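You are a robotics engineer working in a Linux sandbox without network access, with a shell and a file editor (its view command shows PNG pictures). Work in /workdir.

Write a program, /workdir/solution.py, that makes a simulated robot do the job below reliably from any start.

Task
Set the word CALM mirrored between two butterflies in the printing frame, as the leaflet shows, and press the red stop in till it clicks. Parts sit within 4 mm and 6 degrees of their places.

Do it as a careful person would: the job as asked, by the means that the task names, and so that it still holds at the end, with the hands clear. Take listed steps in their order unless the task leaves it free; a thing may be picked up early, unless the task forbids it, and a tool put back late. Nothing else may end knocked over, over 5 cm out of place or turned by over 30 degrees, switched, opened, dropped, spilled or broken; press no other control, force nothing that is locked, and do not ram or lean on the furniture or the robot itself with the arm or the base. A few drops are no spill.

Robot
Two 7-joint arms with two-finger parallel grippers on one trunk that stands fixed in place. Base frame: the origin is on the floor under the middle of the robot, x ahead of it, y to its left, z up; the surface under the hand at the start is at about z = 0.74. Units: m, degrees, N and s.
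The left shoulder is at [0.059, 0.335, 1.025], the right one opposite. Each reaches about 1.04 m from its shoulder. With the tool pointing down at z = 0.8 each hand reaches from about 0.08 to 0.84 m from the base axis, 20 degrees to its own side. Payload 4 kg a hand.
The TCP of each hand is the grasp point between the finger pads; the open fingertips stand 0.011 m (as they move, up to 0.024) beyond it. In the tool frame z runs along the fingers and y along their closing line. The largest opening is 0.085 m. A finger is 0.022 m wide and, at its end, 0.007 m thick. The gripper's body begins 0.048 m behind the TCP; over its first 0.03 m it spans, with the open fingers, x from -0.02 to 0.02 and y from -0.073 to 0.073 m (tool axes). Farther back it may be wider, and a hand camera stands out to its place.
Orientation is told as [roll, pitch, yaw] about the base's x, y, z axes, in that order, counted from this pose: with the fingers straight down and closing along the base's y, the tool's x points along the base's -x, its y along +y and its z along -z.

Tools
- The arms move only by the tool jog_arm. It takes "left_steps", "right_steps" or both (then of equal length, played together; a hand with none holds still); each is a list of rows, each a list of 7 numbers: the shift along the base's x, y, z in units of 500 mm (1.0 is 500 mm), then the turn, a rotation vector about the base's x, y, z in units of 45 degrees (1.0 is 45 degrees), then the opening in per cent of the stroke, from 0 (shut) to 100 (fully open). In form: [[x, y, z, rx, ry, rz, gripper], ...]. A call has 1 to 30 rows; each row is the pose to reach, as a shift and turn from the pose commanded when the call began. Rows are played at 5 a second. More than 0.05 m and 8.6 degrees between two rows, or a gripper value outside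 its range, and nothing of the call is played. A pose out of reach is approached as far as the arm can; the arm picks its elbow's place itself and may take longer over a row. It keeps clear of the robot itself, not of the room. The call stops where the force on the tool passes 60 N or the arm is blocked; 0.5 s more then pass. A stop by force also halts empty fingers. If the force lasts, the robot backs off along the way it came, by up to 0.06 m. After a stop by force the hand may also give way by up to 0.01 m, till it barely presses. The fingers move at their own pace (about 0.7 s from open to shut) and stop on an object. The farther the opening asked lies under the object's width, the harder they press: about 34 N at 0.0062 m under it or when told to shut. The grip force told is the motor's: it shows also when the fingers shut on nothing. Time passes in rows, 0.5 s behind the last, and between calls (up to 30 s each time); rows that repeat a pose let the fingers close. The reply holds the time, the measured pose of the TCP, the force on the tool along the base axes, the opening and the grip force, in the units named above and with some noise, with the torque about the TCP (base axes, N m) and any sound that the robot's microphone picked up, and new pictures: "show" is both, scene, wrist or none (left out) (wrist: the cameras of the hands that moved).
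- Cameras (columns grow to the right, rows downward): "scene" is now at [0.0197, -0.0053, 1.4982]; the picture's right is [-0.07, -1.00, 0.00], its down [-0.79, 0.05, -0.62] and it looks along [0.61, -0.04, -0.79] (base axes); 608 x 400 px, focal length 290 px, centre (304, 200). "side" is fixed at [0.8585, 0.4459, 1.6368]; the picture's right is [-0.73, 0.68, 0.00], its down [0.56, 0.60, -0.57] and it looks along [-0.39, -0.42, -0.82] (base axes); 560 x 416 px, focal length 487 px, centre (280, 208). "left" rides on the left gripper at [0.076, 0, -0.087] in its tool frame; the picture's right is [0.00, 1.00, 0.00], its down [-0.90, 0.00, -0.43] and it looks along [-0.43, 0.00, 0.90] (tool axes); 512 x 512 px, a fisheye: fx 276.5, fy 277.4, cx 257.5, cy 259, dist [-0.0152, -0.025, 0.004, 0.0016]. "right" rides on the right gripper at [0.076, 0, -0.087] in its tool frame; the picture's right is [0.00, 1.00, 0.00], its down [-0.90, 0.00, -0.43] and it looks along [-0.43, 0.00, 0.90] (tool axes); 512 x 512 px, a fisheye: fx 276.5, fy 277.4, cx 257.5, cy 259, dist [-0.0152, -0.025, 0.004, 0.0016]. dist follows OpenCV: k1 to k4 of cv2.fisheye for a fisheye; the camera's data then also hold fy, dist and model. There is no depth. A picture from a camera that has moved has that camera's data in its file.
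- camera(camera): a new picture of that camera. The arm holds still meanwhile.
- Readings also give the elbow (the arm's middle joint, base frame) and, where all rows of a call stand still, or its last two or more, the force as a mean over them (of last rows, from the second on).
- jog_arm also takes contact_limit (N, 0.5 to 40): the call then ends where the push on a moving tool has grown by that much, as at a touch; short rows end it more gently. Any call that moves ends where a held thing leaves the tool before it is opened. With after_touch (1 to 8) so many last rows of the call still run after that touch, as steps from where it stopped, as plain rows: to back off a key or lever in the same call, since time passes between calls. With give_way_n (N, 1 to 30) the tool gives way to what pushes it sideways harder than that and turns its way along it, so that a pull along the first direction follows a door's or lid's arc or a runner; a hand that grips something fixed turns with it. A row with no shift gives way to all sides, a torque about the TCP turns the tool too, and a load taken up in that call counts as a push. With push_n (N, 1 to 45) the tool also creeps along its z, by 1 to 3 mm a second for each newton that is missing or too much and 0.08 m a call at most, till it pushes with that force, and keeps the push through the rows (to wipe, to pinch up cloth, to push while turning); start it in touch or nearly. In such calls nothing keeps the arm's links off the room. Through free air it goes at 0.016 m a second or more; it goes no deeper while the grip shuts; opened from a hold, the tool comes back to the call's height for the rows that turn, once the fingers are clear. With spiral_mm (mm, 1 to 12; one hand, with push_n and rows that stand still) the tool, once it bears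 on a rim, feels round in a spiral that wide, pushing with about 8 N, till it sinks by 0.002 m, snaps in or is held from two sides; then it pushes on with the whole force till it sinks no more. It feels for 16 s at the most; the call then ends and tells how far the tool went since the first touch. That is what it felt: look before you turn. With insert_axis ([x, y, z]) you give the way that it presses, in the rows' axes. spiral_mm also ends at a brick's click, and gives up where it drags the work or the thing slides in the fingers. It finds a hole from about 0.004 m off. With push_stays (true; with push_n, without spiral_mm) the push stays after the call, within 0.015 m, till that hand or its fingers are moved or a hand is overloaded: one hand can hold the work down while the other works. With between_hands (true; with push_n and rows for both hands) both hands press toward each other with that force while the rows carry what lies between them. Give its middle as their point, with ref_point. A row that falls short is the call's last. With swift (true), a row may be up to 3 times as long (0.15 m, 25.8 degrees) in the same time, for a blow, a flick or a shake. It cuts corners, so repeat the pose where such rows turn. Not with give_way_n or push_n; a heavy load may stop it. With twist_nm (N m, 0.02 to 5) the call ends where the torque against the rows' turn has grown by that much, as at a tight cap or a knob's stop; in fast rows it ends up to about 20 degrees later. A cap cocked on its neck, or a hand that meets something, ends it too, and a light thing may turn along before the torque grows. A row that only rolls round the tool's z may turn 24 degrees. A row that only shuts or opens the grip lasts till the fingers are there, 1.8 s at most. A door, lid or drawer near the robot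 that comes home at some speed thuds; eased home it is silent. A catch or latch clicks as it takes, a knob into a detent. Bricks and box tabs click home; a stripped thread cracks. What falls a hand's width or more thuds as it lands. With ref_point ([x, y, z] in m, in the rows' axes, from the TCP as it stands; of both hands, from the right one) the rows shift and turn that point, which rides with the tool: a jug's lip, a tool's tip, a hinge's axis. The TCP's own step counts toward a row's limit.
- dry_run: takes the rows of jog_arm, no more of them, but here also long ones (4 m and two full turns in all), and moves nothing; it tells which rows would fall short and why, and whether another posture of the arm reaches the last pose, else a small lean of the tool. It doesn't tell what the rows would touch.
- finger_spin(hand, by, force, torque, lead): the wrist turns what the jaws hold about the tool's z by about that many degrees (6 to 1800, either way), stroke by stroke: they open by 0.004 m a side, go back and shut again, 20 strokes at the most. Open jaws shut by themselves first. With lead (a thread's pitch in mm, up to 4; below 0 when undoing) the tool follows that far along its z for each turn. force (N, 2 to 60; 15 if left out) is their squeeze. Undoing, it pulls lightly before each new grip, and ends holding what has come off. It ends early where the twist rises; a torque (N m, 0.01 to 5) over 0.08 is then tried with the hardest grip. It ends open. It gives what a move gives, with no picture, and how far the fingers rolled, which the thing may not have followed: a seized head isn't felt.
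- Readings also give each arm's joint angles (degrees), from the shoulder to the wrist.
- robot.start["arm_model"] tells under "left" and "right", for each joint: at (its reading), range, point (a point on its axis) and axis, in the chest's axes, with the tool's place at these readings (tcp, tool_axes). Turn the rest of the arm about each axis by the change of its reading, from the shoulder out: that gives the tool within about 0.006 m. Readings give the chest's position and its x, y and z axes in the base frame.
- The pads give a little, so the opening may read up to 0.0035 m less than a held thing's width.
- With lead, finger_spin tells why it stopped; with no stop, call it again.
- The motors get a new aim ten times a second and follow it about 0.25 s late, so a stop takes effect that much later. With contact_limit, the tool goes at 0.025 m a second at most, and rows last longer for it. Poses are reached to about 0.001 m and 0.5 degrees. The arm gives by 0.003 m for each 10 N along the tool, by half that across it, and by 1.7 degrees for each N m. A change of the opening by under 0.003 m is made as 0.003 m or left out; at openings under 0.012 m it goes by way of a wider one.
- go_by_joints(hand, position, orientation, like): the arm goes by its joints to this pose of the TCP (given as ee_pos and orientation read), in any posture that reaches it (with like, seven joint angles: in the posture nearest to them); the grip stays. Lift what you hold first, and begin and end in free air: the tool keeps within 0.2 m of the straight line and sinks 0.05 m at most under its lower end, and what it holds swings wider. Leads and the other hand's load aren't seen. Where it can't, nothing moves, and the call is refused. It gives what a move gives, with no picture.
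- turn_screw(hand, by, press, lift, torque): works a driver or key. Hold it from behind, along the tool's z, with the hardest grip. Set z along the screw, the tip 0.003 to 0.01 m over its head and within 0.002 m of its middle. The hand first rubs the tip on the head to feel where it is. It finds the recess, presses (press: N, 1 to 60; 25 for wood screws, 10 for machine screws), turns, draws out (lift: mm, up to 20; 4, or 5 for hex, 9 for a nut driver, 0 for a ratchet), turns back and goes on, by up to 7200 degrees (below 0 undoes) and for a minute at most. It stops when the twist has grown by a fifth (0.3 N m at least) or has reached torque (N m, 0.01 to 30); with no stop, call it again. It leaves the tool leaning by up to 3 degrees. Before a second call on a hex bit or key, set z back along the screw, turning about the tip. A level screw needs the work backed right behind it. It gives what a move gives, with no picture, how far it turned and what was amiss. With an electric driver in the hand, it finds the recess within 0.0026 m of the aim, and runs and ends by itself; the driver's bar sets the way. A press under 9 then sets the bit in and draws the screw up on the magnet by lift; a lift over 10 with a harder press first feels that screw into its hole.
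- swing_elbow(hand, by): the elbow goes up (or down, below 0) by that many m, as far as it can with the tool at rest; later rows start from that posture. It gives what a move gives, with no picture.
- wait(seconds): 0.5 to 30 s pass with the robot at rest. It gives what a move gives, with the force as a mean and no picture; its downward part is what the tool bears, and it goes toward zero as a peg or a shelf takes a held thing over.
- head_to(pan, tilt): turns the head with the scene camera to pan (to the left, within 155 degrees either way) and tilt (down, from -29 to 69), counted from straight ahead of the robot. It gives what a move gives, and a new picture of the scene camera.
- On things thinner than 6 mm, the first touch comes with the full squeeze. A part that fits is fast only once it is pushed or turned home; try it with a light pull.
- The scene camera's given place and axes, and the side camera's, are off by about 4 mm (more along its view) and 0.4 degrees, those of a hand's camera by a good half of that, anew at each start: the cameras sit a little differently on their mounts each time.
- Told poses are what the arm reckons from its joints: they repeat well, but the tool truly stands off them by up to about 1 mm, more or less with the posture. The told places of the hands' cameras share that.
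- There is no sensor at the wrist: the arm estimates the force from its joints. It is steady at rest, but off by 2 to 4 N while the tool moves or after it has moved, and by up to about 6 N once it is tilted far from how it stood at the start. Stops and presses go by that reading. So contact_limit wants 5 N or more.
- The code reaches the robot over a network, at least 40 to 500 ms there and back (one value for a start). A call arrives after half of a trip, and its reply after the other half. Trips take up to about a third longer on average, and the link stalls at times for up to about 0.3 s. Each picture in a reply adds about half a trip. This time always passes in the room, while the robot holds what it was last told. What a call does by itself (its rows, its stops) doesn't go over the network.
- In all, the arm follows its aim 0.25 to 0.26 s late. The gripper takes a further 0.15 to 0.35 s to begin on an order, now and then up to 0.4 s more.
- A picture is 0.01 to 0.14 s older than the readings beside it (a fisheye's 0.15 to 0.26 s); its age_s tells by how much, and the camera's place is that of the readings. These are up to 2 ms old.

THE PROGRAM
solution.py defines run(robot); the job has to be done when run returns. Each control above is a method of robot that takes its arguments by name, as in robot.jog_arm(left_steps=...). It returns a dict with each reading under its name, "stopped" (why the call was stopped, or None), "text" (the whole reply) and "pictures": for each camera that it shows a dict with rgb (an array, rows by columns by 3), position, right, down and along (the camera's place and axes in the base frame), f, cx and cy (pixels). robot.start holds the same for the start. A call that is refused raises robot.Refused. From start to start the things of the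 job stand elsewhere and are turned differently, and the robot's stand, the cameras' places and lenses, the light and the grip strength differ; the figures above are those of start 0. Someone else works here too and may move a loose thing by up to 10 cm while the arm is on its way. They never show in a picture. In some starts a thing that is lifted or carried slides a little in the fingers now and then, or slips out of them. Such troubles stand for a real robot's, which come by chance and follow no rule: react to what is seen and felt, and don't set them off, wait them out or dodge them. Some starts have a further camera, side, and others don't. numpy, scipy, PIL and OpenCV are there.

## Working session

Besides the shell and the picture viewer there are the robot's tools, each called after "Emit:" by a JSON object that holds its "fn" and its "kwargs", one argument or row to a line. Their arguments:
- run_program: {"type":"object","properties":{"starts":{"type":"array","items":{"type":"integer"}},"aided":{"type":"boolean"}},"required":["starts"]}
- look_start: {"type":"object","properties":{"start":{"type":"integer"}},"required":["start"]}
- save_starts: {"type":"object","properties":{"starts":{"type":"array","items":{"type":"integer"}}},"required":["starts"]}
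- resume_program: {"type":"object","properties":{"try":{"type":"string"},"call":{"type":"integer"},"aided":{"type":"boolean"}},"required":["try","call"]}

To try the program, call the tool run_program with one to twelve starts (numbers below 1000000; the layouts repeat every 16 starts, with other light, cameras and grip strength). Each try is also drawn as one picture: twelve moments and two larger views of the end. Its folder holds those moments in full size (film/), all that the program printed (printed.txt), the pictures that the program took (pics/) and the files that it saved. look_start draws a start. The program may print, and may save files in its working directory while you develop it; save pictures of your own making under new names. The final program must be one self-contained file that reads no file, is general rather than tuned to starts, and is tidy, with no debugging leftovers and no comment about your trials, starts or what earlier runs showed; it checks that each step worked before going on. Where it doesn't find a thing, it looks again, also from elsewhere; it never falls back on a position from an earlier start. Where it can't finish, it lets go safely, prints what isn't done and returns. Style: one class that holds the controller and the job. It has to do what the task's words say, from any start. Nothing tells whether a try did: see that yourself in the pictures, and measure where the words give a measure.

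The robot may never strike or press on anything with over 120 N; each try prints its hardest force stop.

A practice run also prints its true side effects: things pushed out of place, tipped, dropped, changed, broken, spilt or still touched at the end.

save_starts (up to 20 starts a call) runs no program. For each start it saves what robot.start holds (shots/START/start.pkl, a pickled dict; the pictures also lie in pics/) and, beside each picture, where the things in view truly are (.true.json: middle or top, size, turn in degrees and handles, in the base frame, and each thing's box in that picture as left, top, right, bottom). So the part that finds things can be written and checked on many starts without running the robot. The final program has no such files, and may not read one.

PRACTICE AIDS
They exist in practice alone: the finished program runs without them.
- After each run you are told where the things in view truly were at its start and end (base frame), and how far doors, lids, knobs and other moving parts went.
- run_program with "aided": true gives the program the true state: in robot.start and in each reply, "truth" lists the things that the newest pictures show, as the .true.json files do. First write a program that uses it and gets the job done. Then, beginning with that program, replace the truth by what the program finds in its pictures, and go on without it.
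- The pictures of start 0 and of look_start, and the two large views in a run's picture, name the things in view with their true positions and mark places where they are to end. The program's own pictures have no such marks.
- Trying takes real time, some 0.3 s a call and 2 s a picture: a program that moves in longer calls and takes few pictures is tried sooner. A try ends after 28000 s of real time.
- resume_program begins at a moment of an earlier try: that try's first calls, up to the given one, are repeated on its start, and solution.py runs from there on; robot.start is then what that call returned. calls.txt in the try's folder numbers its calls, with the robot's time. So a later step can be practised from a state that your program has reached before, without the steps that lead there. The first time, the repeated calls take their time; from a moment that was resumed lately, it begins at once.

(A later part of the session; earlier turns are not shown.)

```bash
cd /workdir && sed -n 1,420p p3_job.py
```

```text
# ---------------------------------------------------------------- the arm and the hand

def posture(hand, pose):
    """How an arm stands at a pose with its elbow up and a little out, and its strain (under 1 is within reach)."""
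    line = pose[:3, 3] - WRIST_TO_TCP * pose[:3, 2] - SHOULDER[hand]
    reach, level = np.linalg.norm(line), unit(np.array([-line[1], line[0], 0]))
    along = min((UPPER_ARM ** 2 - FOREARM ** 2 + reach ** 2) / (2 * reach), UPPER_ARM)
    aside = 0.85 * np.cross(unit(line), level) + 0.53 * SIDE[hand] * level
    forearm = unit(line - unit(line) * along - aside * np.sqrt(UPPER_ARM ** 2 - along ** 2)) @ pose[:3, :3]
    bend, roll = np.degrees(np.arccos(forearm[2])), -SIDE[hand] * heading(forearm)
    return Record(roll=roll, strain=max(0, (reach - 0.65) / 0.065, (0.38 - reach) / 0.08, (bend - 90) / 20, (35 - bend) / 20, (abs(roll) - 130) / 35))


def swing_path(hand, start, roll, goal, shift=0.04, angle=8):
    """Poses from start, where the wrist has that roll, to goal; they turn the way round that the wrist's stops allow."""
    ends = []
    for pose, wrist in ((start, roll), (goal, posture(hand, goal).roll)):
        lean = unit(np.cross(pose[:3, 2], Z)) * np.degrees(np.arccos(np.clip(-pose[2, 2], -1, 1)))
        near = heading(pose[:3, 3] - SHOULDER[hand]) + SIDE[hand] * (145 - wrist)
        twist = heading(turn(-lean) @ -pose[:3, 0])
        ends.append(np.r_[pose[:3, 3], lean[:2], near + (twist - near + 180) % 360 - 180])
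    change = ends[1] - ends[0]
    count = int(max(np.linalg.norm(change[:3]) / shift, np.linalg.norm(change[3:]) / angle)) + 1
    return [rigid(turn((*at[3:5], 0)) @ turn(at[5] * Z) @ TOOL_DOWN, at[:3]) for at in np.linspace(*ends, count + 1)[1:]]


def straight_path(start, goal, shift, angle=4):
    way, rotation = goal[:3, 3] - start[:3, 3], turn_vector(goal[:3, :3] @ start[:3, :3].T)
    count = int(max(np.linalg.norm(way) / shift, np.linalg.norm(rotation) / angle)) + 1
    return [rigid(turn(rotation * k / count) @ start[:3, :3], start[:3, 3] + way * k / count) for k in range(1, count + 1)]


def shifted(pose, shift):
    return rigid(pose[:3, :3], pose[:3, 3] + shift)


def tilt(pose):
    return np.degrees(np.arccos(np.clip(pose[2, 2], -1, 1)))


def levelled(pose):
    """The pose laid flat on one of its faces, if it nearly is."""
    up = max(np.vstack([pose[:3, :3].T, -pose[:3, :3].T]), key=lambda face: face[2])
    return rigid(turn(np.degrees(np.cross(up, Z))) @ pose[:3, :3], pose[:3, 3]) if up[2] > np.cos(np.radians(6)) else pose


@lru_cache(None)
def hand_points(gap):
    """Points on the outside of the fingers, the gripper's body, the wrist and the camera, in the tool's axes."""
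    finger = np.vstack([grid(np.linspace(-0.5, 0.5, 7) * FINGER_WIDTH, (gap / 2, gap / 2 + thick * MM), [tip_length(gap) - back * MM])
                        for back, thick in ((0, 7), (4, 7), (8, 8), (14, 10), (20, 14), (30, 20), (45, 28))])
    body = grid((-0.02, 0.02), np.linspace(-0.073, 0.073, 11), (-0.048, -0.063, -0.078))
    wrist = [(x, y, z) for x, y in arc(0, 0, 0.047, 0.047, 0, 330, 12) for z in (-0.078, -0.1, -0.15, -0.22, -0.31)]
    camera = CAMERA_AT + grid((-0.025, 0, 0.022), (-0.03, -0.01, 0.01, 0.03), (0.012, -0.03))
    return np.vstack([finger, finger * (1, -1, 1), body, wrist, camera])


def grip_pose(kind, closing, approach, tip):
    """The tool's pose in a part's axes, with the middle between its fingertips at tip."""
    width = 2 * abs(closing @ half_size(kind))
    return rigid(np.array([np.cross(closing, approach), closing, approach]).T, tip - approach * tip_length(width))


def twins(kind, pose, axes=(Z,)):
    """The pose and, for the stop, those that look the same: half a turn round these axes."""
    return [pose] + [pose @ rigid(turn(180 * axis)) for axis in axes if kind not in GLYPHS]


def box_of(part):
    return part.pose, half_size(part.kind) + Z * (RELIEF / 2 if part.kind in GLYPHS else 0)


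# ---------------------------------------------------------------- the job

class Typesetter:
    """Moves the robot and does the job.  A step that doesn't work raises RuntimeError."""

    def __init__(self, robot):
        self.robot, self.reading = robot, robot.start
        self.hand, self.held = "left", None
        self.aim = {hand: self.measured(hand) for hand in SIDE}
        self.opening = dict.fromkeys(SIDE, STROKE)
        self.mount, self.drift = {}, {hand: [] for hand in SIDE}
        self.table, self.frame, self.leaflet, self.board = TABLE, None, None, None
        self.overview, self.parts, self.line = [], [], []
        self.stop_top, self.clicked = np.zeros(3), False

    # ------------------------------------------------------------ moving

    def call(self, control, **arguments):
        """Runs one of the robot's controls and listens for a click."""
        reply = getattr(self.robot, control)(**arguments)
        self.clicked |= any(sound in str(reply.get("heard")) for sound in ("snap", "click"))
        return reply

    def measured(self, hand):
        roll, pitch, yaw = self.reading[hand + "_orientation"]
        return rigid(turn(yaw * Z) @ turn(pitch * Y) @ turn(roll * X) @ TOOL_DOWN, self.reading[hand + "_ee_pos"])

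    @property
    def tool(self):
        return self.measured(self.hand)

    @property
    def gap(self):
        return self.reading[self.hand + "_finger_gap"]

    def rows(self, hand, poses):
        start = self.aim[hand]
        rows = [np.r_[(pose[:3, 3] - start[:3, 3]) / 0.5, turn_vector(pose[:3, :3] @ start[:3, :3].T) / 45, 100 * self.opening[hand] / STROKE]
                for pose in poses]
        return {hand + "_steps": [row.tolist() for row in rows]}

    def play(self, poses, **limits):
        """Takes the hand through these poses and tells whether something stopped it."""
        for first in range(0, len(poses), 20):
            chunk = poses[first:first + 20]
            self.reading = self.call("jog_arm", **self.rows(self.hand, chunk), **limits)
            stopped = self.reading["stopped"]
            self.aim[self.hand] = self.tool if stopped else chunk[-1]
            if self.held and (self.gap < self.held.width - 0.005 or "left the tool" in str(stopped)):
                kind = self.held.kind
                self.release()
                self.parts[-1].pose[2, 3] = self.ground(self.parts[-1].pose[:3, 3]) + TYPE_HEIGHT / 2
                raise RuntimeError(f"the {kind} slipped out of the fingers")
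            if stopped:
                return True
        return False

    def move(self, goal, step=0.015, **limits):
        """A short straight move; tells whether something stopped it."""
        return self.play(straight_path(self.aim[self.hand], goal, step), **limits)

    def nudge(self, way, step=0.015, **limits):
        return self.move(shifted(self.aim[self.hand], way), step, **limits)

    def route(self, hand, start, roll, goal, shift=0.04, angle=8):
        """A way from start to goal, over all that lies on the table and clear of the leaflet."""
        for back in (0, 0.06, 0.12, 0.2):
            stops = [shifted(pose, Z * max(0, self.table + 0.085 - carry(pose, hand_points(STROKE))[:, 2].min() - 0.012) - X * back) for pose in (start, goal)]
            over = swing_path(hand, stops[0], roll, stops[1], shift, angle)
            if self.leaflet is None or min(box_distance(carry(pose, hand_points(STROKE)), *self.leaflet).min() for pose in over) > 0.012:
                break
        return straight_path(start, stops[0], shift) + over + straight_path(stops[1], goal, shift)

    def travel(self, goal):
        """Goes to a pose in free air and comes to rest there."""
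        for _ in range(2):
            if self.play(self.route(self.hand, self.aim[self.hand], self.reading[self.hand + "_joint angles"][6], goal) + [goal] * 2):
                break
            if np.linalg.norm(self.tool[:3, 3] - goal[:3, 3]) < 0.006:
                return
            self.aim[self.hand] = self.tool
        raise RuntimeError(f"the {self.hand} hand didn't get where it was sent")

    def can_reach(self, hand, goals):
        """Asks the robot whether a hand can go through these poses."""
        poses, start, roll = [], self.aim[hand], self.reading[hand + "_joint angles"][6]
        for goal in goals:
            poses += swing_path(hand, start, roll, goal, 0.5, 70)
            start, roll = goal, posture(hand, goal).roll
        reply = self.call("dry_run", **self.rows(hand, poses))
        note("dry", hand, reply["text"])  #dev
        return "every row is in reach" in reply["text"]

    def set_fingers(self, opening):
        self.opening[self.hand] = opening
        self.play([self.aim[self.hand]] * 2)

    def park(self):
        self.opening[self.hand] = STROKE
        self.travel(rigid(TOOL_DOWN, (0.38, 0.36 * SIDE[self.hand], self.table + 0.26)))

    def use(self, hand):
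        if hand != self.hand:
            self.park()
            self.hand = hand

    def clearance(self, pose, gap, ground, beside=None):
        """How far the hand at a pose stays from the ground and from all known things but one."""
        points = carry(pose, hand_points(gap))
        boxes = [(shifted(self.frame, -Z * FRAME_HEIGHT / 2), np.r_[FRAME_HALF, FRAME_HEIGHT / 2]), self.leaflet, self.board]
        boxes += [box_of(part) for part in self.parts + self.set_parts()
                  if part is not beside and np.linalg.norm(part.pose[:3, 3] - pose[:3, 3]) < 0.2]
        return min(points[:, 2].min() - ground, *(box_distance(points, *box).min() for box in boxes if box))

    # ------------------------------------------------------------ looking

    def snap(self):
        """A view from the hand's camera, in the axes of the arm's readings."""
        view = make_view(self.call("camera", camera=self.hand)["pictures"][self.hand], self.mount.get(self.hand, np.eye(4)), self.gap)
        self.drift[self.hand].append(self.tool[:3, 3] - view.tool[:3, 3])
        drift = np.median(self.drift[self.hand][-12:], 0)
        view.pose, view.tool = shifted(view.pose, drift), shifted(view.tool, drift)
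        keep(view, self)  #dev
        return view

    def viewpoint(self, hand, point, twist, distance, beyond=0.0):
        """A pose that has the point that far ahead of the fingers, leaning outward if need be; None if there is none."""
        for lean in (0, 10, 20, 30):
            axes = turn(lean * unit(np.cross(point - SHOULDER[hand], Z))) @ turn(twist * Z) @ TOOL_DOWN
            pose = rigid(axes, point - axes @ (-beyond, 0, distance))
            if posture(hand, pose).strain < 0.85 and self.clearance(pose, STROKE, self.table + 0.03) > 0.012:
                return pose
        return None

    def look_at(self, point, twists, count, distance=0.08, beyond=0.0):
        """Views of a point, with the hand turned to the first so many of these twists that it can reach."""
        views = []
        for twist in twists:
            pose = self.viewpoint(self.hand, point, twist, distance, beyond)
            if pose is not None and len(views) < count:
                self.opening[self.hand] = STROKE
                self.travel(pose)
                views.append(self.snap())
        return views

    def easy_twists(self, point, *offsets):
        """Twists counted from the one that has the camera nearly under the forearm."""
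        return [heading(point - SHOULDER[self.hand]) + SIDE[self.hand] * offset for offset in offsets]

    def nearer_hand(self, point):
        return min(SIDE, key=lambda hand: np.linalg.norm(point - SHOULDER[hand]) - 0.08 * (hand == self.hand))

    def set_parts(self):
        return [Record(kind=kind, pose=self.frame @ self.seat(index)) for index, kind in enumerate(self.line)]

    def covers(self):
        """The boxes that may hide a loose part: the parts that are set, the frame's four walls and the leaflet."""
        boxes = [(pose, half - 0.7 * MM) for pose, half in map(box_of, self.set_parts())]
        for axis, side in itertools.product(np.eye(2), (1, -1)):
            middle, half = side * axis * (FRAME_HALF + SLOT_HALF) / 2, FRAME_HALF - axis * (FRAME_HALF + SLOT_HALF) / 2
            boxes.append((self.frame @ rigid(origin=np.r_[middle, -FRAME_HEIGHT / 2]), np.r_[half, FRAME_HEIGHT / 2 - 0.5 * MM]))
        return boxes + [self.leaflet]

    def ground(self, point):
        """About how high the foot of a part lies there: on the table or a board, or on the frame or in its slot."""
        on_frame = (np.abs(carry(inverse(self.frame), point)[:2]) < FRAME_HALF).all()
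        return self.frame[2, 3] - SLOT_DEPTH / 2 if on_frame else self.table + BOARD_HEIGHT / 2

    def find_scene(self):
        """Finds the frame and the leaflet roughly with the head's camera."""
        pan, nod = self.reading["head pan, tilt"]
        for more_pan, more_nod in ((0, 0), (0, -12), (20, 0), (-20, 0)):
            view = make_view(self.call("head_to", pan=pan + more_pan, tilt=nod + more_nod)["pictures"]["scene"])
            frame, frame_score = scan_frame(view, self.table, np.arange(0.3, 0.95, 0.004), np.arange(-0.5, 0.5, 0.004))
            leaflet, leaflet_score = scan_leaflet(view, self.table, np.arange(0.55, 1.1, 0.005), np.arange(-0.5, 0.5, 0.005))
            note("scene", frame[:3, 3], heading(frame[:, 0]), frame_score, leaflet[:3, 3], heading(leaflet[:, 0]), leaflet_score)  #dev
            if frame_score > 0.7 and leaflet_score > 0.55:
                half = np.hypot(1, LEAFLET_LEAN) * LEAFLET_HEIGHT / 2
                leaflet = leaflet @ rigid(turn(-np.degrees(np.arctan(LEAFLET_LEAN)) * X)) @ rigid(origin=Z * half)
                self.frame, self.leaflet = frame, (leaflet, np.array([LEAFLET_HALF + 0.01, 0.006, half + 0.01]))
                return
        raise RuntimeError("the frame and the leaflet weren't found")

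    def refit_frame(self, views):
        """Brings the frame's pose up to date, also if it was moved; tells whether the views show it."""
        start, steps = self.frame, np.arange(-0.14, 0.14, 0.003)
        for reaches in ((4, 3, 2, 1.5, 1.5), (12, 8, 5, 3, 2, 1.5, 1.5)):
            covers = [(start @ inverse(self.frame) @ pose, half) for pose, half in map(box_of, self.set_parts())]
            if self.held:
                covers += [(view.tool @ self.held.pose, half_size(self.held.kind) + MM) for view in views]
            level = rigid(turn(heading(start[:, 0]) * Z), (*start[:2, 3], self.table + FRAME_HEIGHT))
            pose = fit_pose(views, "frame", level, reaches, (8, 8, 0.5, 0.02, 0.02, 5), covers)
            score = support(views, "frame", pose, covers).all
            note("frame", pose[:3, 3] * 1000, heading(pose[:, 0]), score)  #dev
            if score > 0.62:
                self.frame = pose
                return True
            start = scan_frame(views[0], self.table, self.frame[0, 3] + steps, self.frame[1, 3] + steps)[0]
        return False

    def add_part(self, found):
        """Takes the best of these fits that is good and shows a thing not yet known into the list of loose parts."""
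        note("  found", [describe(fit) for fit in found[:2]])  #dev
        for fit in found:
            new = all(np.linalg.norm(fit.pose[:3, 3] - part.pose[:3, 3]) > 0.017 for part in self.parts + self.set_parts())
            if new and fit.score > 0.57 and box_distance(fit.pose[:3, 3], *self.leaflet) > 0.008:
                fit.pose = levelled(fit.pose)
                self.parts.append(fit)
                return

    def update_parts(self, views, centre, radius, least=0.2):
        """Brings the list of loose parts up to date as far as the views show them round a centre."""
        def shown(point):
            near = np.linalg.norm((point - centre)[:2]) < radius
            return [view for view in views if near and in_sight(view, project(view, point + 0.012 * grid((-1, 1), (-1, 1), [0]))).all()]

        known, covers = [part for part in self.parts if shown(part.pose[:3, 3])], self.covers()
        self.parts = [part for part in self.parts if not shown(part.pose[:3, 3])]
        for part in known:
            spot = part.pose[:3, 3]
            fit = judge(shown(spot), part.kind, fit_pose(shown(spot), part.kind, part.pose, covers=covers), covers)
            self.add_part([fit] if fit.read and fit.score > 0.7 else search_parts(shown(spot), spot, self.ground(spot), WIDTH, covers))
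        steps = np.arange(-radius - 0.04, radius + 0.04, 0.002)
        masks = [(shifted(self.frame, -0.008 * Z), np.r_[FRAME_HALF + 0.004, 0.014]), (self.leaflet[0], self.leaflet[1] + 0.012)]
        for spot in find_spots(views, self.table, centre[0] + steps, centre[1] + steps, masks + covers, least)[:20]:
            if shown(spot) and all(np.linalg.norm((spot - part.pose[:3, 3])[:2]) > 0.022 for part in self.parts):
                self.add_part(search_parts(shown(spot), spot, self.ground(spot), WIDTH, covers))

    def search_frame(self, kind):
        """Looks for a part on the frame and close beside it, where it doesn't stand out from the ground."""
        self.use(self.nearer_hand(self.frame[:3, 3]))
        views = self.look_at(self.frame[:3, 3], self.easy_twists(self.frame[:3, 3], 20, 200, 110, 65, 155, 245), 3, 0.11)
        if views and self.refit_frame(views):
            spots = carry(self.frame, 0.032 * grid(range(-4, 5), range(-2, 3), [0]))
            found = [fit for spot in spots for fit in search_parts(views, spot, self.ground(spot), [kind], self.covers())]
            self.add_part(sorted(found, key=lambda fit: -fit.score))

    def survey(self, hand, stations, least=0.2):
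        """Looks over one side of the table from above; the first time, this also tells how the hand's camera sits."""
        self.use(hand)
        views = []
        for ahead, aside, twist in stations:
            point = np.array([ahead, self.frame[1, 3] + SIDE[hand] * aside, self.table])
            point[1] = np.clip(point[1], -0.55, 0.42)
            views += self.look_at(point, self.easy_twists(point, twist, twist + 30, twist + 60), 1, 0.19)
        if hand not in self.mount:
            mount, score = fit_mount(views)
            note("mount", hand, mount[:3, 3] * 1000, score)  #dev
            if score < 0.4:
                raise RuntimeError(f"the {hand} camera doesn't show the fingers")
            self.mount[hand] = mount
            for view in views:
                view.pose = view.pose @ mount
        self.refit_frame(views)
        self.update_parts(views, np.array([0.6, self.frame[1, 3] + SIDE[hand] * 0.27, 0]), 0.36, least)
        self.overview = self.overview[-6:] + views

    def nearest_part(self, point, radius):
        near = [part for part in self.parts if np.linalg.norm((part.pose[:3, 3] - point)[:2]) < radius]
        return min(near, key=lambda part: np.linalg.norm(part.pose[:3, 3] - point), default=None)

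    def inspect(self, point):
        """Looks closely at what lies at a point, from all round if its glyph isn't seen at once."""
        self.use(self.nearer_hand(point))
        views = self.look_at(point, self.easy_twists(point, 20, 110, 200, 65, 155, 245), 2)
        self.update_parts(views, point, 0.1)
        for twist in self.easy_twists(point, 170, 230, 280, 110, 60, 10):
            part = self.nearest_part(point, 0.025)
            if part is None or part.read:
                break
            more = self.look_at(part.pose[:3, 3], [twist], 1, 0.055, 0.035)
            views = views[-3:] + more
            if more:
                self.update_parts(views, part.pose[:3, 3], 0.02)
        self.board = find_board(views, np.r_[point[:2], self.table])
        note("inspected", self.nearest_part(point, 0.025) and describe(self.nearest_part(point, 0.025)), self.board and (self.board[0][:3, 3] - point, self.board[1], heading(self.board[0][:, 0])))  #dev
        return self.nearest_part(point, 0.025)

    def locate(self, kind, place):
        """A loose part of that kind, freshly seen from close by."""
        searches = [partial(self.search_frame, kind)]
        searches += [partial(self.survey, hand, stations, 0.14) for stations in SURVEYS[1:] + SURVEYS[:1]
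                     for hand in sorted(SIDE, key=lambda hand: hand != self.hand)]
        tried = []
        for _ in range(25):
            likely = [part for part in self.parts if part.kind == kind or not part.read]
            likely = [part for part in likely if sum(np.linalg.norm(part.pose[:3, 3] - point) < 0.015 for point in tried) < 1 + (part.kind == kind)]
            if likely:
                tried.append(min(likely, key=lambda part: np.linalg.norm(part.pose[:3, 3] - place) + (part.kind != kind) + (not part.read)).pose[:3, 3])
                part = self.inspect(tried[-1])
                if part and part.kind == kind:
                    return part
            elif searches:
                searches.pop(0)()
        raise RuntimeError(f"the {kind} wasn't found")

    # ------------------------------------------------------------ planning

    def seat(self, index=None):
        """Where a part of the line belongs (the next one, if none is named), in the frame's axes."""
        index = len(self.line) if index is None else index
        half = half_size(LINE[index])
        return rigid(origin=(sum(WIDTH[kind] for kind in LINE[:index]) + half[0] - SLOT_HALF[0], 0, half[2] - SLOT_DEPTH))

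    def poses_of(self, part):
        """The poses that a part may be in, with the stop's top at the end where it is thought to be."""
        poses = twins(part.kind, part.pose, (X, Y, Z))
        return [pose for pose in poses if pose[:3, 2] @ self.stop_top > 0.3] or poses

    def opening_for(self, tool, width, part):
        """The opening with which the fingers get round a part, and what its narrowness costs; None if they don't."""
        shut = self.clearance(tool, width, self.table, part)
        for cost, extra in enumerate((0.018, 0.012, 0.008, 0.005)):
            least = (1.9 - 0.3 * cost) * MM
            if shut > least and self.clearance(tool, width + extra, self.table, part) > least:
                return width + extra, 0.3 * cost
        return None

    def plans_to_set(self, part, poses):
        """The ways to take a part by its top, between front and back, straight to its place."""
        half, seat, plans = half_size(part.kind), self.frame @ self.seat(), []
        for pose, flip, pitch in itertools.product(poses, (1, -1), (0, -10, 10, -20, 20, -30, 30)):
            lean = np.radians(pitch)
            depth = 2 * half[2] - SLOT_DEPTH - max(0.002, FINGER_WIDTH / 2 * abs(np.sin(lean)))
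            beside = FINGER_WIDTH / 2 / np.cos(lean) + depth * max(np.tan(-lean), 0) + 0.002 - half[0]
            grip = grip_pose(part.kind, flip * Y, turn(pitch * Y) @ -Z, np.array([max(beside, 0), 0, half[2] - depth]))
            if tilt(pose) > 40 or (pose @ grip)[2, 2] > -0.7:
                continue
            for hand in SIDE:
                strain = max(posture(hand, pose @ grip).strain, posture(hand, seat @ grip).strain)
                clear = strain < 1 and box_distance(carry(seat @ grip, hand_points(DEPTH)), *self.leaflet).min() > 0.008
                opening = clear and self.opening_for(pose @ grip, DEPTH, part)
                if opening:
                    cost = 2 * strain ** 2 + (pitch / 20) ** 2 + opening[1] + 0.3 * (hand != self.hand)
                    plans.append(Record(hand=hand, pose=pose, grip=grip, width=DEPTH, opening=opening[0], goal=seat, to_frame=True, cost=cost))
        return sorted(plans, key=lambda plan: plan.cost)

    def bare_spots(self, part):
        """Spots on the near side of the table where a part can be set down, the best first."""
        spots = []
        for x, y in grid(np.arange(0.40, 0.57, 0.04), self.frame[1, 3] + np.arange(-0.2, 0.21, 0.05)):
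            spot = np.array([x, y, self.table])
            room = min([box_distance(spot, self.frame, np.r_[FRAME_HALF, FRAME_HEIGHT])]
                       + [np.linalg.norm(spot - other.pose[:3, 3]) - 0.02 for other in self.parts if other is not part])
            if room > 0.05:
                spots.append((10 * clutter(self.overview, spot) - 10 * min(room, 0.1) + 2 * abs(y), spot))
```

```bash
cd /workdir && sed -n 420,760p p3_job.py
```

```text
                spots.append((10 * clutter(self.overview, spot) - 10 * min(room, 0.1) + 2 * abs(y), spot))
        return [spot for _, spot in sorted(spots, key=lambda pair: pair[0])]

    def resting_places(self, part):
        """Poses in which a part can be set down, each with the cost of getting it to its place from there."""
        places = []
        for (index, spot), face, yaw in itertools.product(enumerate(self.bare_spots(part)[:2]), FACES, range(0, 360, 30)):
            up = turn(face)[2].round()
            pose = rigid(turn(yaw * Z) @ turn(face), spot + Z * (abs(up) @ half_size(part.kind)))
            if up[2] > 0:
                later = self.plans_to_set(Record(kind=part.kind), twins(part.kind, pose))
                cost = later[0].cost if later else 9
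            else:
                side = X if up[2] else up
                grips = [grip_pose(part.kind, flip * np.cross(side, Z), -unit(side + Z * (1 + 2 * up[2])), 0 * Z) for flip in (1, -1)]
                cost = 10 - 10 * up[2] + 2 * min(posture(hand, pose @ grip).strain for hand in SIDE for grip in grips) ** 2
            places.append(Record(pose=pose, up=up, cost=cost + 0.3 * index))
        return places

    def best_place(self, hand, grip, places, part):
        """The cheapest of these places at which a hand with that grip can set a part down, and its cost."""
        options = [(place.cost + 2 * strain ** 2, place.pose) for place in places
                   if grip[:3, 2] @ place.up < -0.49 and (strain := posture(hand, place.pose @ grip).strain) < 1]
        return next(((cost, pose) for cost, pose in sorted(options, key=lambda option: option[0])
                     if self.clearance(pose @ grip, 0.05, self.table - 0.02, part) > 2 * MM), None)

    def firm_grip(self, part, pose, closing, approach, up):
        """The grip from that direction that has most of the pads on a part, and has room both now and with that face up."""
        half, across = half_size(part.kind), np.cross(closing, approach)
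        axes, width = np.array([across, closing, approach]), 2 * abs(closing @ half)
        tips = grid((0, -4, 4, -8, 8), [0], range(6, -9, -2)) * MM @ axes
        corners = tips[:, None] + grid((-FINGER_WIDTH / 2, FINGER_WIDTH / 2), (-width / 2 - 0.012, width / 2 + 0.012), [0]) @ axes
        pads = tips[:, None] + grid(np.linspace(-0.01, 0.01, 11), [0], np.linspace(-0.019, -0.001, 10)) @ axes
        share = (np.abs(pads) < half).all(2).mean(1)
        usable = (share > 0.17) & (carry(pose, corners)[..., 2].min(1) > self.table + 0.003) & ((corners @ up).min(1) > 0.003 - abs(up) @ half)
        for index in sorted(np.flatnonzero(usable), key=lambda index: 15 * abs(tips[index] @ across) - share[index]):
            grip = grip_pose(part.kind, closing, approach, tips[index])
            opening = self.opening_for(pose @ grip, width, part)
            if opening:
                return Record(pose=pose, grip=grip, width=width, opening=opening[0], to_frame=False, cost=0.5 / share[index] + opening[1])
        return None

    def plans_to_stage(self, part, poses):
        """The ways to set a part down on a bare spot, turned so that it is nearer to going into the frame."""
        places, plans = self.resting_places(part), []
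        ways = (X, -X, Y, -Y, Z, -Z)
        for pose, closing, pitch, up in itertools.product(poses, ways, range(0, 360, 15), ways):
            approach = turn(pitch * closing) @ np.roll(closing, 1)
            if abs(closing @ pose[2, :3]) < 0.5 and approach @ pose[2, :3] < -0.49 and approach @ up < -0.49:
                plan = self.firm_grip(part, pose, closing, approach, up)
                for hand in SIDE if plan else ():
                    strain = posture(hand, pose @ plan.grip).strain
                    place = strain < 1 and self.best_place(hand, plan.grip, [place for place in places if place.up @ up > 0], part)
                    if place:
                        cost = plan.cost + place[0] + 2 * strain ** 2 + 0.3 * (hand != self.hand)
                        plans.append(Record(**{**vars(plan), "hand": hand, "goal": place[1], "cost": cost}))
        return sorted(plans, key=lambda plan: plan.cost)

    def choose_plan(self, part):
        for planner in (self.plans_to_set, self.plans_to_stage)[0 if part.read else 1:]:
            for plan in planner(part, self.poses_of(part))[:8]:
                self.use(plan.hand)
                if self.can_reach(plan.hand, [plan.pose @ plan.grip, plan.goal @ plan.grip]):
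                    note("plan", plan.hand, plan.to_frame, plan.cost, plan.opening, "grip", plan.grip[:3, 1], plan.grip[:3, 2], plan.grip[:3, 3] * 1000, plan.goal[:3, 3], plan.goal[2, :3])  #dev
                    return plan
        raise RuntimeError(f"no hand can take the {part.kind}")

    # ------------------------------------------------------------ handling

    def pick(self, part, plan):
        """Takes a part after a last look at it from two places, and lifts it."""
        before = plan.pose @ plan.grip @ rigid(origin=-0.045 * Z)
        beside = max((before @ rigid(origin=(0, side * 0.05, -0.015)) for side in (1, -1)),
                     key=lambda pose: min(self.clearance(pose, plan.opening, self.table) / 0.015, 1) - posture(self.hand, pose).strain / 3)
        self.opening[self.hand], views = plan.opening, []
        for pose in (beside, before) if self.clearance(beside, plan.opening, self.table) > 0.008 else (before,):
            self.travel(pose)
            views.append(self.snap())
        pose = fit_pose(views, part.kind, plan.pose, leeway=(5, 5, 5, 5, 5, 5), covers=self.covers())
        pose = fit_pose(views, part.kind, levelled(pose), (2, 1.5), (5, 5, 5, 0.1, 0.1, 0.1), self.covers())
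        last = judge(views[-1:], part.kind, pose, self.covers())
        note("last look", describe(last), (pose[:3, 3] - plan.pose[:3, 3]) * 1000)  #dev
        if last.score < 0.5 or np.linalg.norm(pose[:3, 3] - plan.pose[:3, 3]) > 0.006:
            raise RuntimeError(f"the {part.kind} isn't where it was")
        goal = pose @ plan.grip
        if (self.move(goal @ rigid(origin=-0.012 * Z), 0.005, contact_limit=7)
                or self.nudge(goal[:3, 3] - self.tool[:3, 3], 0.003, contact_limit=7)):
            raise RuntimeError(f"the fingers met something on their way round the {part.kind}")
        self.set_fingers(0.0)
        if not -0.0045 < self.gap - plan.width < 0.002:
            raise RuntimeError(f"the fingers didn't close on the {part.kind}")
        self.parts = [other for other in self.parts if other is not part]
        between = carry(inverse(self.tool), pose[:3, 3]) * (1, 0, 1)
        note("gripped", (between - inverse(plan.grip)[:3, 3]) * 1000, self.gap * 1000)  #dev
        self.held = Record(kind=part.kind, pose=rigid(plan.grip[:3, :3].T, between), width=plan.width)
        self.nudge(0.04 * Z, 0.008)

    def refit_held(self, view):
        """Finds how the part sits in the fingers now, and tells whether it was seen there."""
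        kind, held = self.held.kind, view.tool @ self.held.pose
        closing, upright = np.abs(self.held.pose[1, :3]), np.abs(held[2, :3])

        def fit(shift, pitch, leeway, swing):
            start = rigid(turn(pitch * view.tool[:3, 1]) @ held[:3, :3], held[:3, 3] + shift * MM)
            leeway = np.r_[0.5 * closing + leeway * (1 - closing), 0.05 + swing * closing]
            return judge([view], kind, fit_pose([view], kind, start, (8, 5, 3, 2, 1.5, 1.5), leeway))

        sunk = max((fit(-drop * Z, 0, 0.2 + 2 * upright, 0) for drop in (0, 4)), key=lambda fit: fit.score)
        swung = max((fit(view.tool[:3, :3] @ shift, pitch, 5, 10) for shift in (0 * Z, 5 * Z, 5 * X, -5 * X) for pitch in (0, -12, 12)),
                    key=lambda fit: fit.score)
        apart = inverse(sunk.pose) @ swung.pose
        differs = np.linalg.norm(apart[:3, 3]) > 0.005 or np.linalg.norm(turn_vector(apart[:3, :3])) > 5.5
        best = swung if swung.score > sunk.score + (0.07 if differs else 0.22) else sunk
        for f in (sunk, swung): moved = inverse(view.tool) @ f.pose; note("held", f is best, f.score, (moved[:3, 3] - self.held.pose[:3, 3]) * 1000, turn_vector(moved[:3, :3] @ self.held.pose[:3, :3].T))  #dev
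        if best.score > 0.45:
            self.held.pose = inverse(view.tool) @ best.pose
        return best.score > 0.45

    def release(self):
        """Counts the held part among the loose ones again, where it is now."""
        part, self.held = Record(kind=self.held.kind, pose=self.tool @ self.held.pose, score=0, read=True), None
        self.parts.append(part)
        if part.kind == "stop":
            self.stop_top = part.pose[:3, 2]

    def let_go(self):
        """Opens the fingers a little and draws them off whatever is between them."""
        if self.held:
            self.release()
        self.set_fingers(min(self.gap + 0.012, STROKE))
        self.nudge(0.015 * Z - 0.02 * self.tool[:3, 2], 0.008)

    def put_down(self, goal):
        """Sets the held part down on the table, by touch."""
        self.travel(shifted(goal, 0.04 * Z) @ inverse(self.held.pose))
        self.refit_held(self.snap())
        tool = goal @ inverse(self.held.pose)
        if self.move(shifted(tool, 0.012 * Z), 0.005, contact_limit=7):
            self.parts.append(Record(kind="butterfly", pose=goal, score=0, read=False))
            raise RuntimeError(f"something is in the way of the {self.held.kind}")
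        touched = self.move(shifted(tool, -0.006 * Z), 0.001, contact_limit=5)
        note("put down", touched, (self.tool[:3, 3] - tool[:3, 3]) * 1000)  #dev
        self.let_go()

    def put_aside(self):
        """Frees the hand after something has gone wrong."""
        if not self.held:
            return self.let_go()
        self.nudge(0.03 * Z, 0.005)
        part = Record(kind=self.held.kind)
        place = self.best_place(self.hand, inverse(self.held.pose), self.resting_places(part), part)
        if place is None:
            raise RuntimeError(f"there is no room to put the {part.kind} down")
        return self.put_down(place[1])

    def insert(self):
        """Lowers the held part into the slot, slides it up to its neighbour and lets go."""
        kind, seat = self.held.kind, self.seat()
        hover = shifted(self.frame @ seat, 0.05 * Z) @ inverse(self.held.pose)
        overlook = shifted(hover, (self.frame[:3, 3] - hover[:3, 3] - 0.04 * hover[:3, 0]) * (1, 1, 0) + 0.02 * Z)
        views = []
        if posture(self.hand, overlook).strain < 1 and self.clearance(overlook, DEPTH, self.table) > 0.012:
            self.travel(overlook)
            views.append(self.snap())
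            self.refit_frame(views)
        self.travel(shifted(self.frame @ seat, 0.032 * Z) @ inverse(self.held.pose))
        views.append(self.snap())
        if not self.refit_held(views[-1]):
            raise RuntimeError(f"the {kind} wasn't seen in the fingers")
        if not self.refit_frame(views):
            raise RuntimeError("the frame wasn't seen")
        seat = self.frame @ seat

        def off_seat():
            return carry(inverse(seat), (self.tool @ self.held.pose)[:3, 3])

        def go(way, step, **limits):
            return self.nudge(seat[:3, :3] @ way, step, **limits)

        lowest = max(0, self.frame[2, 3] - carry(seat @ inverse(self.held.pose), hand_points(DEPTH))[:, 2].min())
        entry = np.array([0 if kind == "stop" else 0.003, 0, SLOT_DEPTH + 0.002])
        self.move(seat @ rigid(origin=(0.0035, 0, 0.028)) @ inverse(self.held.pose), 0.004)
        if go(np.array([0.0035, 0, SLOT_DEPTH + 0.005]) - off_seat(), 0.003, contact_limit=7):
            raise RuntimeError(f"the {kind} met something over the slot")
        for along, aside in ((0, 0), (0, 0), (-1, 1), (-1, -1), (0, 2), (0, -2)):
            note("above", off_seat() * 1000, "lowest", lowest * 1000)  #dev
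            go((entry + np.array([along, aside, 0]) * MM - off_seat()) * (0.9, 0.8, 1), 0.001, contact_limit=7)
            note("entry", off_seat() * 1000)  #dev
            stopped = go((lowest + 0.0025 - off_seat()[2]) * Z, 0.001, contact_limit=8)
            note("lowered", stopped, off_seat() * 1000)  #dev
            if off_seat()[2] < SLOT_DEPTH - 0.004:
                break
            go((SLOT_DEPTH + 0.005 - off_seat()[2]) * Z, 0.002)
        else:
            raise RuntimeError(f"the {kind} didn't go into the slot")
        if kind == "stop":
            go((0.002 - off_seat()[0]) * X, 0.001)
        else:
            go((-0.002 - off_seat()[0]) * X, 0.001)
            note("slid", off_seat() * 1000)  #dev
            go(0.001 * X, 0.001)
        stopped = go(-0.004 * Z, 0.001, contact_limit=5)
        note("seated", stopped, off_seat() * 1000)  #dev
        self.let_go()

    def sits(self, index, views):
        """Whether the views show a part of the line in its place, the right way round."""
        kind, seat, covers = LINE[index], self.frame @ self.seat(index), self.covers()
        covers = covers[:index] + covers[index + (index < len(self.line)):]
        fit = judge(views, kind, fit_pose(views, kind, seat, leeway=(3, 0.5, 0.5, 0.5, 0.5, 0.5), covers=covers), covers)
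        off = inverse(seat) @ fit.pose
        note("sits", index, describe(fit), off[:3, 3] * 1000, turn_vector(off[:3, :3]))  #dev
        return fit.score > (0.55 if kind in GLYPHS else 0.45) and np.linalg.norm(off[:3, 3] - X * MM) < 0.0035 and np.linalg.norm(turn_vector(off[:3, :3])) < 5

    def check_seat(self, index, views=()):
        """Looks at a part of the line, from more sides if need be; raises if it isn't in its place."""
        point = (self.frame @ self.seat(index))[:3, 3]
        for twist in self.easy_twists(point, 20, 110, 200, 65, 155):
            if views and self.refit_frame(views) is not None and self.sits(index, views):
                return
            views = self.look_at(point, [twist], 1)
        raise RuntimeError(f"the {LINE[index]} doesn't sit in its place")

    def pressing_pose(self):
        """The hand and the pose that put the lowest edge of the shut fingertips on the stop's top."""
        top = carry(self.frame, np.array([SLOT_HALF[0] - 0.008, 0, TYPE_HEIGHT - SLOT_DEPTH]))
        tips = grid((-FINGER_WIDTH / 2, FINGER_WIDTH / 2), (-0.007, 0.007), [tip_length(0)])
        options = []
        for hand, twist, lean in itertools.product(SIDE, range(0, 360, 90), (0, 10, 20, 30, 40)):
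            axes = turn(lean * unit(np.cross(top - SHOULDER[hand], Z))) @ self.frame[:3, :3] @ turn(twist * Z) @ TOOL_DOWN
            corners = tips @ axes.T
            pose = rigid(axes, top - corners[corners[:, 2] < corners[:, 2].min() + 0.001].mean(0))
            strain = posture(hand, pose).strain
            if strain < 1 and box_distance(carry(pose, hand_points(0)), *self.leaflet).min() > 0.01:
                options.append((2 * strain ** 2 + (lean / 15) ** 2 + 0.3 * (hand != self.hand) + 0.3 * (twist % 180 == 0), hand, pose))
        if not options:
            raise RuntimeError("no hand can press the stop")
        return min(options, key=lambda option: option[0])[1:]

    def press_stop(self):
        """Presses on the stop, harder and harder till it clicks; tells whether the fingertips stayed on it."""
        hand, pose = self.pressing_pose()
        self.use(hand)
        self.opening[hand] = 0.0
        self.travel(shifted(pose, 0.025 * Z))
        self.nudge(pose[:3, 3] - self.tool[:3, 3] + 0.008 * Z, 0.004, contact_limit=7)
        self.nudge(pose[:3, 3] - self.tool[:3, 3] - 0.006 * Z, 0.001, contact_limit=5)
        # The arm yields outward under a push, so a way that leans toward the shoulder presses straight down.
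        way = unit(0.3 * unit((SHOULDER[hand] - pose[:3, 3]) * (1, 1, 0)) - Z)
        for force in (10, 16, 22, 30):
            stayed = np.linalg.norm(self.tool[:3, 3] - pose[:3, 3]) < 0.006
            if stayed and not self.clicked:
                self.play([self.aim[hand]] * 6, push_n=force, insert_axis=way.tolist())
                note("press", force, (self.tool[:3, 3] - pose[:3, 3]) * 1000, self.clicked)  #dev
        self.nudge(-0.065 * way, 0.008)
        self.aim[hand] = self.tool
        return stayed

    # ------------------------------------------------------------ the steps

    def advance(self):
        """Brings the next part a step on: to a better place on the table, or into the frame for good."""
        index = len(self.line)
        note("=====", LINE[index], self.reading["time"])  #dev
        part = self.locate(LINE[index], (self.frame @ self.seat())[:3, 3])
        plan = self.choose_plan(part)
        self.pick(part, plan)
        if not plan.to_frame:
            self.put_down(plan.goal)
            return
        self.clicked = False
        self.insert()
        self.opening[self.hand] = STROKE
        self.travel(shifted(self.aim[self.hand], 0.02 * Z))
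        self.check_seat(index, [self.snap()])
        if part.kind == "stop":
            for _ in range(3):
                if self.clicked or self.press_stop():
                    break
            if not self.clicked:
                self.stop_top = -Z
                raise RuntimeError("the stop doesn't click this way up")
        self.parts.pop()
        self.line.append(part.kind)

    def set_next(self):
        """Gets the next part into the frame, beginning anew when a step goes wrong."""
        count, troubles = len(self.line), 0
        for _ in range(20):
            try:
                if self.held:
                    self.put_aside()
                self.advance()
            except (RuntimeError, self.robot.Refused) as trouble:
                print(f"Trying again: {trouble}.")
                note("TROUBLE", trouble)  #dev
                troubles += 1
                if troubles > 7:
                    break
                if not self.held:
                    self.let_go()
            if len(self.line) > count:
                return
        raise RuntimeError(f"the {LINE[count]} couldn't be set")

    def check_line(self):
        views = self.look_at(self.frame[:3, 3], self.easy_twists(self.frame[:3, 3], 20, 110, 200, 65, 155), 2, 0.11)
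        for index in range(len(LINE)):
            self.check_seat(index, views)

    def run(self):
        try:
            self.park()
            self.use("right")
            self.park()
            self.find_scene()
            for hand in ("right", "left"):
                self.survey(hand, SURVEYS[0])
            note("parts", *["\n   " + describe(part) for part in self.parts])  #dev
            while len(self.line) < len(LINE):
                self.set_next()
            self.check_line()
            print("The line is set and the stop has clicked.")
        except (RuntimeError, self.robot.Refused) as trouble:
            print(f"Not done: {trouble}. Still to be set: {', '.join(LINE[len(self.line):]) or 'nothing'}.")
            note("GIVE UP", trouble)  #dev
        for step in (self.put_aside, self.park) if self.held else (self.park,):
            try:
                step()
            except (RuntimeError, self.robot.Refused) as trouble:
                print(f"While clearing the hands: {trouble}.")


def run(robot):
    Typesetter(robot).run()
```

```bash
cd /workdir && cat p4_dev.py build.sh lg.sh ed.py dv.py; ls runs/019_start1; W=220 ./lg.sh 019_start1/ "   \. \|snap\|dry\|^   \|frame\|found" | tail -80
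```

```text
import pickle, time as _time, traceback
np.set_printoptions(precision=2, suppress=True, linewidth=220)
_LOG, _VIEWS, _NOW, _TRUTH = [], [], [0.0, 0], [None]
def note(*a):
    _LOG.append(f"[{_NOW[1]} {_NOW[0]:.0f}s] " + " ".join(f"{x:.3f}" if isinstance(x, float) else str(x) for x in a))
def describe(f):
    R = f.pose[:3, :3]
    return f"{f.kind} {f.score:.2f}{'*' if f.read else ''} {f.pose[:3, 3] * 1000} yaw {heading(R[:, 0]):.1f} tilt {tilt(f.pose):.0f}"
def keep(view, job):
    _VIEWS.append(dict(view=view, call=_NOW[1], hand=job.hand, frame=job.frame, held=job.held and dict(vars(job.held)), line=len(job.line), truth=_TRUTH[0]))
    note("snap", len(_VIEWS) - 1)
class _Spy:
    def __init__(self, robot):
        self._r = robot; self.start = robot.start; self.Refused = robot.Refused
    def __getattr__(self, name):
        f = getattr(self._r, name)
        def call(**kw):
            r = f(**kw); _NOW[1] += 1; _NOW[0] = r.get("time", _NOW[0])
            _TRUTH[0] = r.get("truth")
            if r.get("heard"): note("HEARD", r["heard"])
            if name == "jog_arm":
                h = "left" if "left_steps" in kw else "right"
                extra = [l for l in r["text"].split("\n") if not l.startswith(("left", "right", "time", "chest", "head"))]
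                note("   .", h[0], len(kw[h + "_steps"]), {k: v for k, v in kw.items() if "steps" not in k} or "", np.array(r[h + "_ee_pos"]) * 1000, np.array(r[h + "_orientation"]),
                     "F", np.array(r[h + "_ft_force"]), "gap %.1f" % (r[h + "_finger_gap"] * 1000), "q", np.round(r[h + "_joint angles"]).astype(int)[3:], r["stopped"] or "", " | ".join(extra)[:400])
            return r
        return call
_run = run
def run(robot):
    t0 = _time.process_time()
    try:
        _run(_Spy(robot))
    except Exception:
        note(traceback.format_exc()); print(traceback.format_exc()[-600:])
    print("time", _NOW, "cpu", round(_time.process_time() - t0))
    open("log.txt", "w").write("\n".join(_LOG))
    for d in _VIEWS:
        v = dict(vars(d["view"])); v.pop("open", None); v["image"] = v["image"].astype(np.uint8); d["view"] = v
    pickle.dump(_VIEWS, open("views.pkl", "wb"))
#!/bin/bash
cd /workdir
if [ "$1" = final ]; then cat p1_head.py p2_vision.py p3_job.py | grep -v '#dev$' > solution.py; else cat p1_head.py p2_vision.py p3_job.py p4_dev.py > solution.py; fi
python3 -m py_compile solution.py && wc -l solution.py
#!/bin/bash
# lg.sh run [pattern-to-drop]
grep -v "${2:-   \. \|found\|snap\|dry\|^   \|frame}" runs/$1*/log.txt | cut -c1-${W:-170}
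class F:
    def __init__(s,p): s.p=p; s.t=open(p).read()
    def rep(s,a,b):
        assert s.t.count(a)>=1,a
        s.t=s.t.replace(a,b); return s
    def block(s,start,end,new):
        i=s.t.index(start); j=s.t.index(end,i) if end else len(s.t)
        s.t=s.t[:i]+new+s.t[j:]; return s
    def save(s): open(s.p,'w').write(s.t)
import pickle,json,glob,time
exec(open('p1_head.py').read()); 
if 'FINGER_OUTLINE' not in globals(): exec(open('p1b.py').read())
exec(compile(open('p2_vision.py').read(),'p2_vision.py','exec'))
np.set_printoptions(precision=2,suppress=True,linewidth=200)
def truth(s):
    th={}
    for f in glob.glob(f'shots/{s%16}/pics/*.true.json'):
        for t in json.load(open(f))['things']: th[(t['name'],tuple(t['centre']))]=t
    return list(th.values())
def kind_of(n): return 'butterfly' if n[0]=='b' else 'stop' if n[0]=='e' else n[7].upper() if n.startswith('letter') else n
def save(f,rgb): cv2.imwrite(f,np.clip(rgb[:,:,::-1],0,255).astype(np.uint8))
def load(run,mounts=None):
    V=[]
    for d in pickle.load(open(f'runs/{run}/views.pkl','rb')):
        h=d['hand']; v=make_view(d,mounts[h] if mounts else np.eye(4),d['last'][h+'_finger_gap']); v.hand=h; v.tag=d['tag']; v.d=d; V.append(v)
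    return V
def draw(v,kind,pose,half=45,sc=3,covers=()):
    c=project(v,pose[:3,3]).round().astype(int); o=c-half
    im=cv2.warpAffine(v.image,np.array([[sc,0,-o[0]*sc],[0,sc,-o[1]*sc]],float),(2*half*sc,2*half*sc),flags=cv2.INTER_CUBIC).clip(0,255).astype(np.uint8)
    e=visible_edges(v,kind,pose,covers)
    for u,col in zip(project(v,e[0]),e[3]): cv2.circle(im,tuple(((u-o)*sc).round().astype(int)),1,(0,255,0) if col.any() else (0,255,255),-1)
    return im
def loadcal(run):
    D=pickle.load(open(f'runs/{run}/views.pkl','rb'))
    ms={h:fit_mount([make_view(d) for d in D if d['hand']==h and d['last'][h+'_finger_gap']>0.084][:4])[0] for h in {d['hand'] for d in D}}
    return load(run,ms)
def desc(f): 
    R=f.pose[:3,:3]; return f"{f.kind} {f.score:.2f}{'*' if f.read else ''} {f.pose[:3,3]*1000} yaw {heading(R[:,0]):.1f} tilt {np.degrees(np.arccos(np.clip(R[2,2],-1,1))):.0f}"
def views_of(run):
    D=pickle.load(open(glob.glob(f'runs/{run}*/views.pkl')[0],'rb'))
    out=[]
    for d in D:
        v=Record(**d['view']); v.image=v.image.astype(np.float32); v.hand=d['hand']; v.call=d['call']; v.frame=d['frame']; v.held=d['held']; v.line=d['line']; v.truth=d.get('truth'); out.append(v)
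    return out
calls.txt
film
film.png
log.txt
pics
printed.txt
solution.py
views.pklgrep: runs/019_start1/*/log.txt: No such file or directory
```

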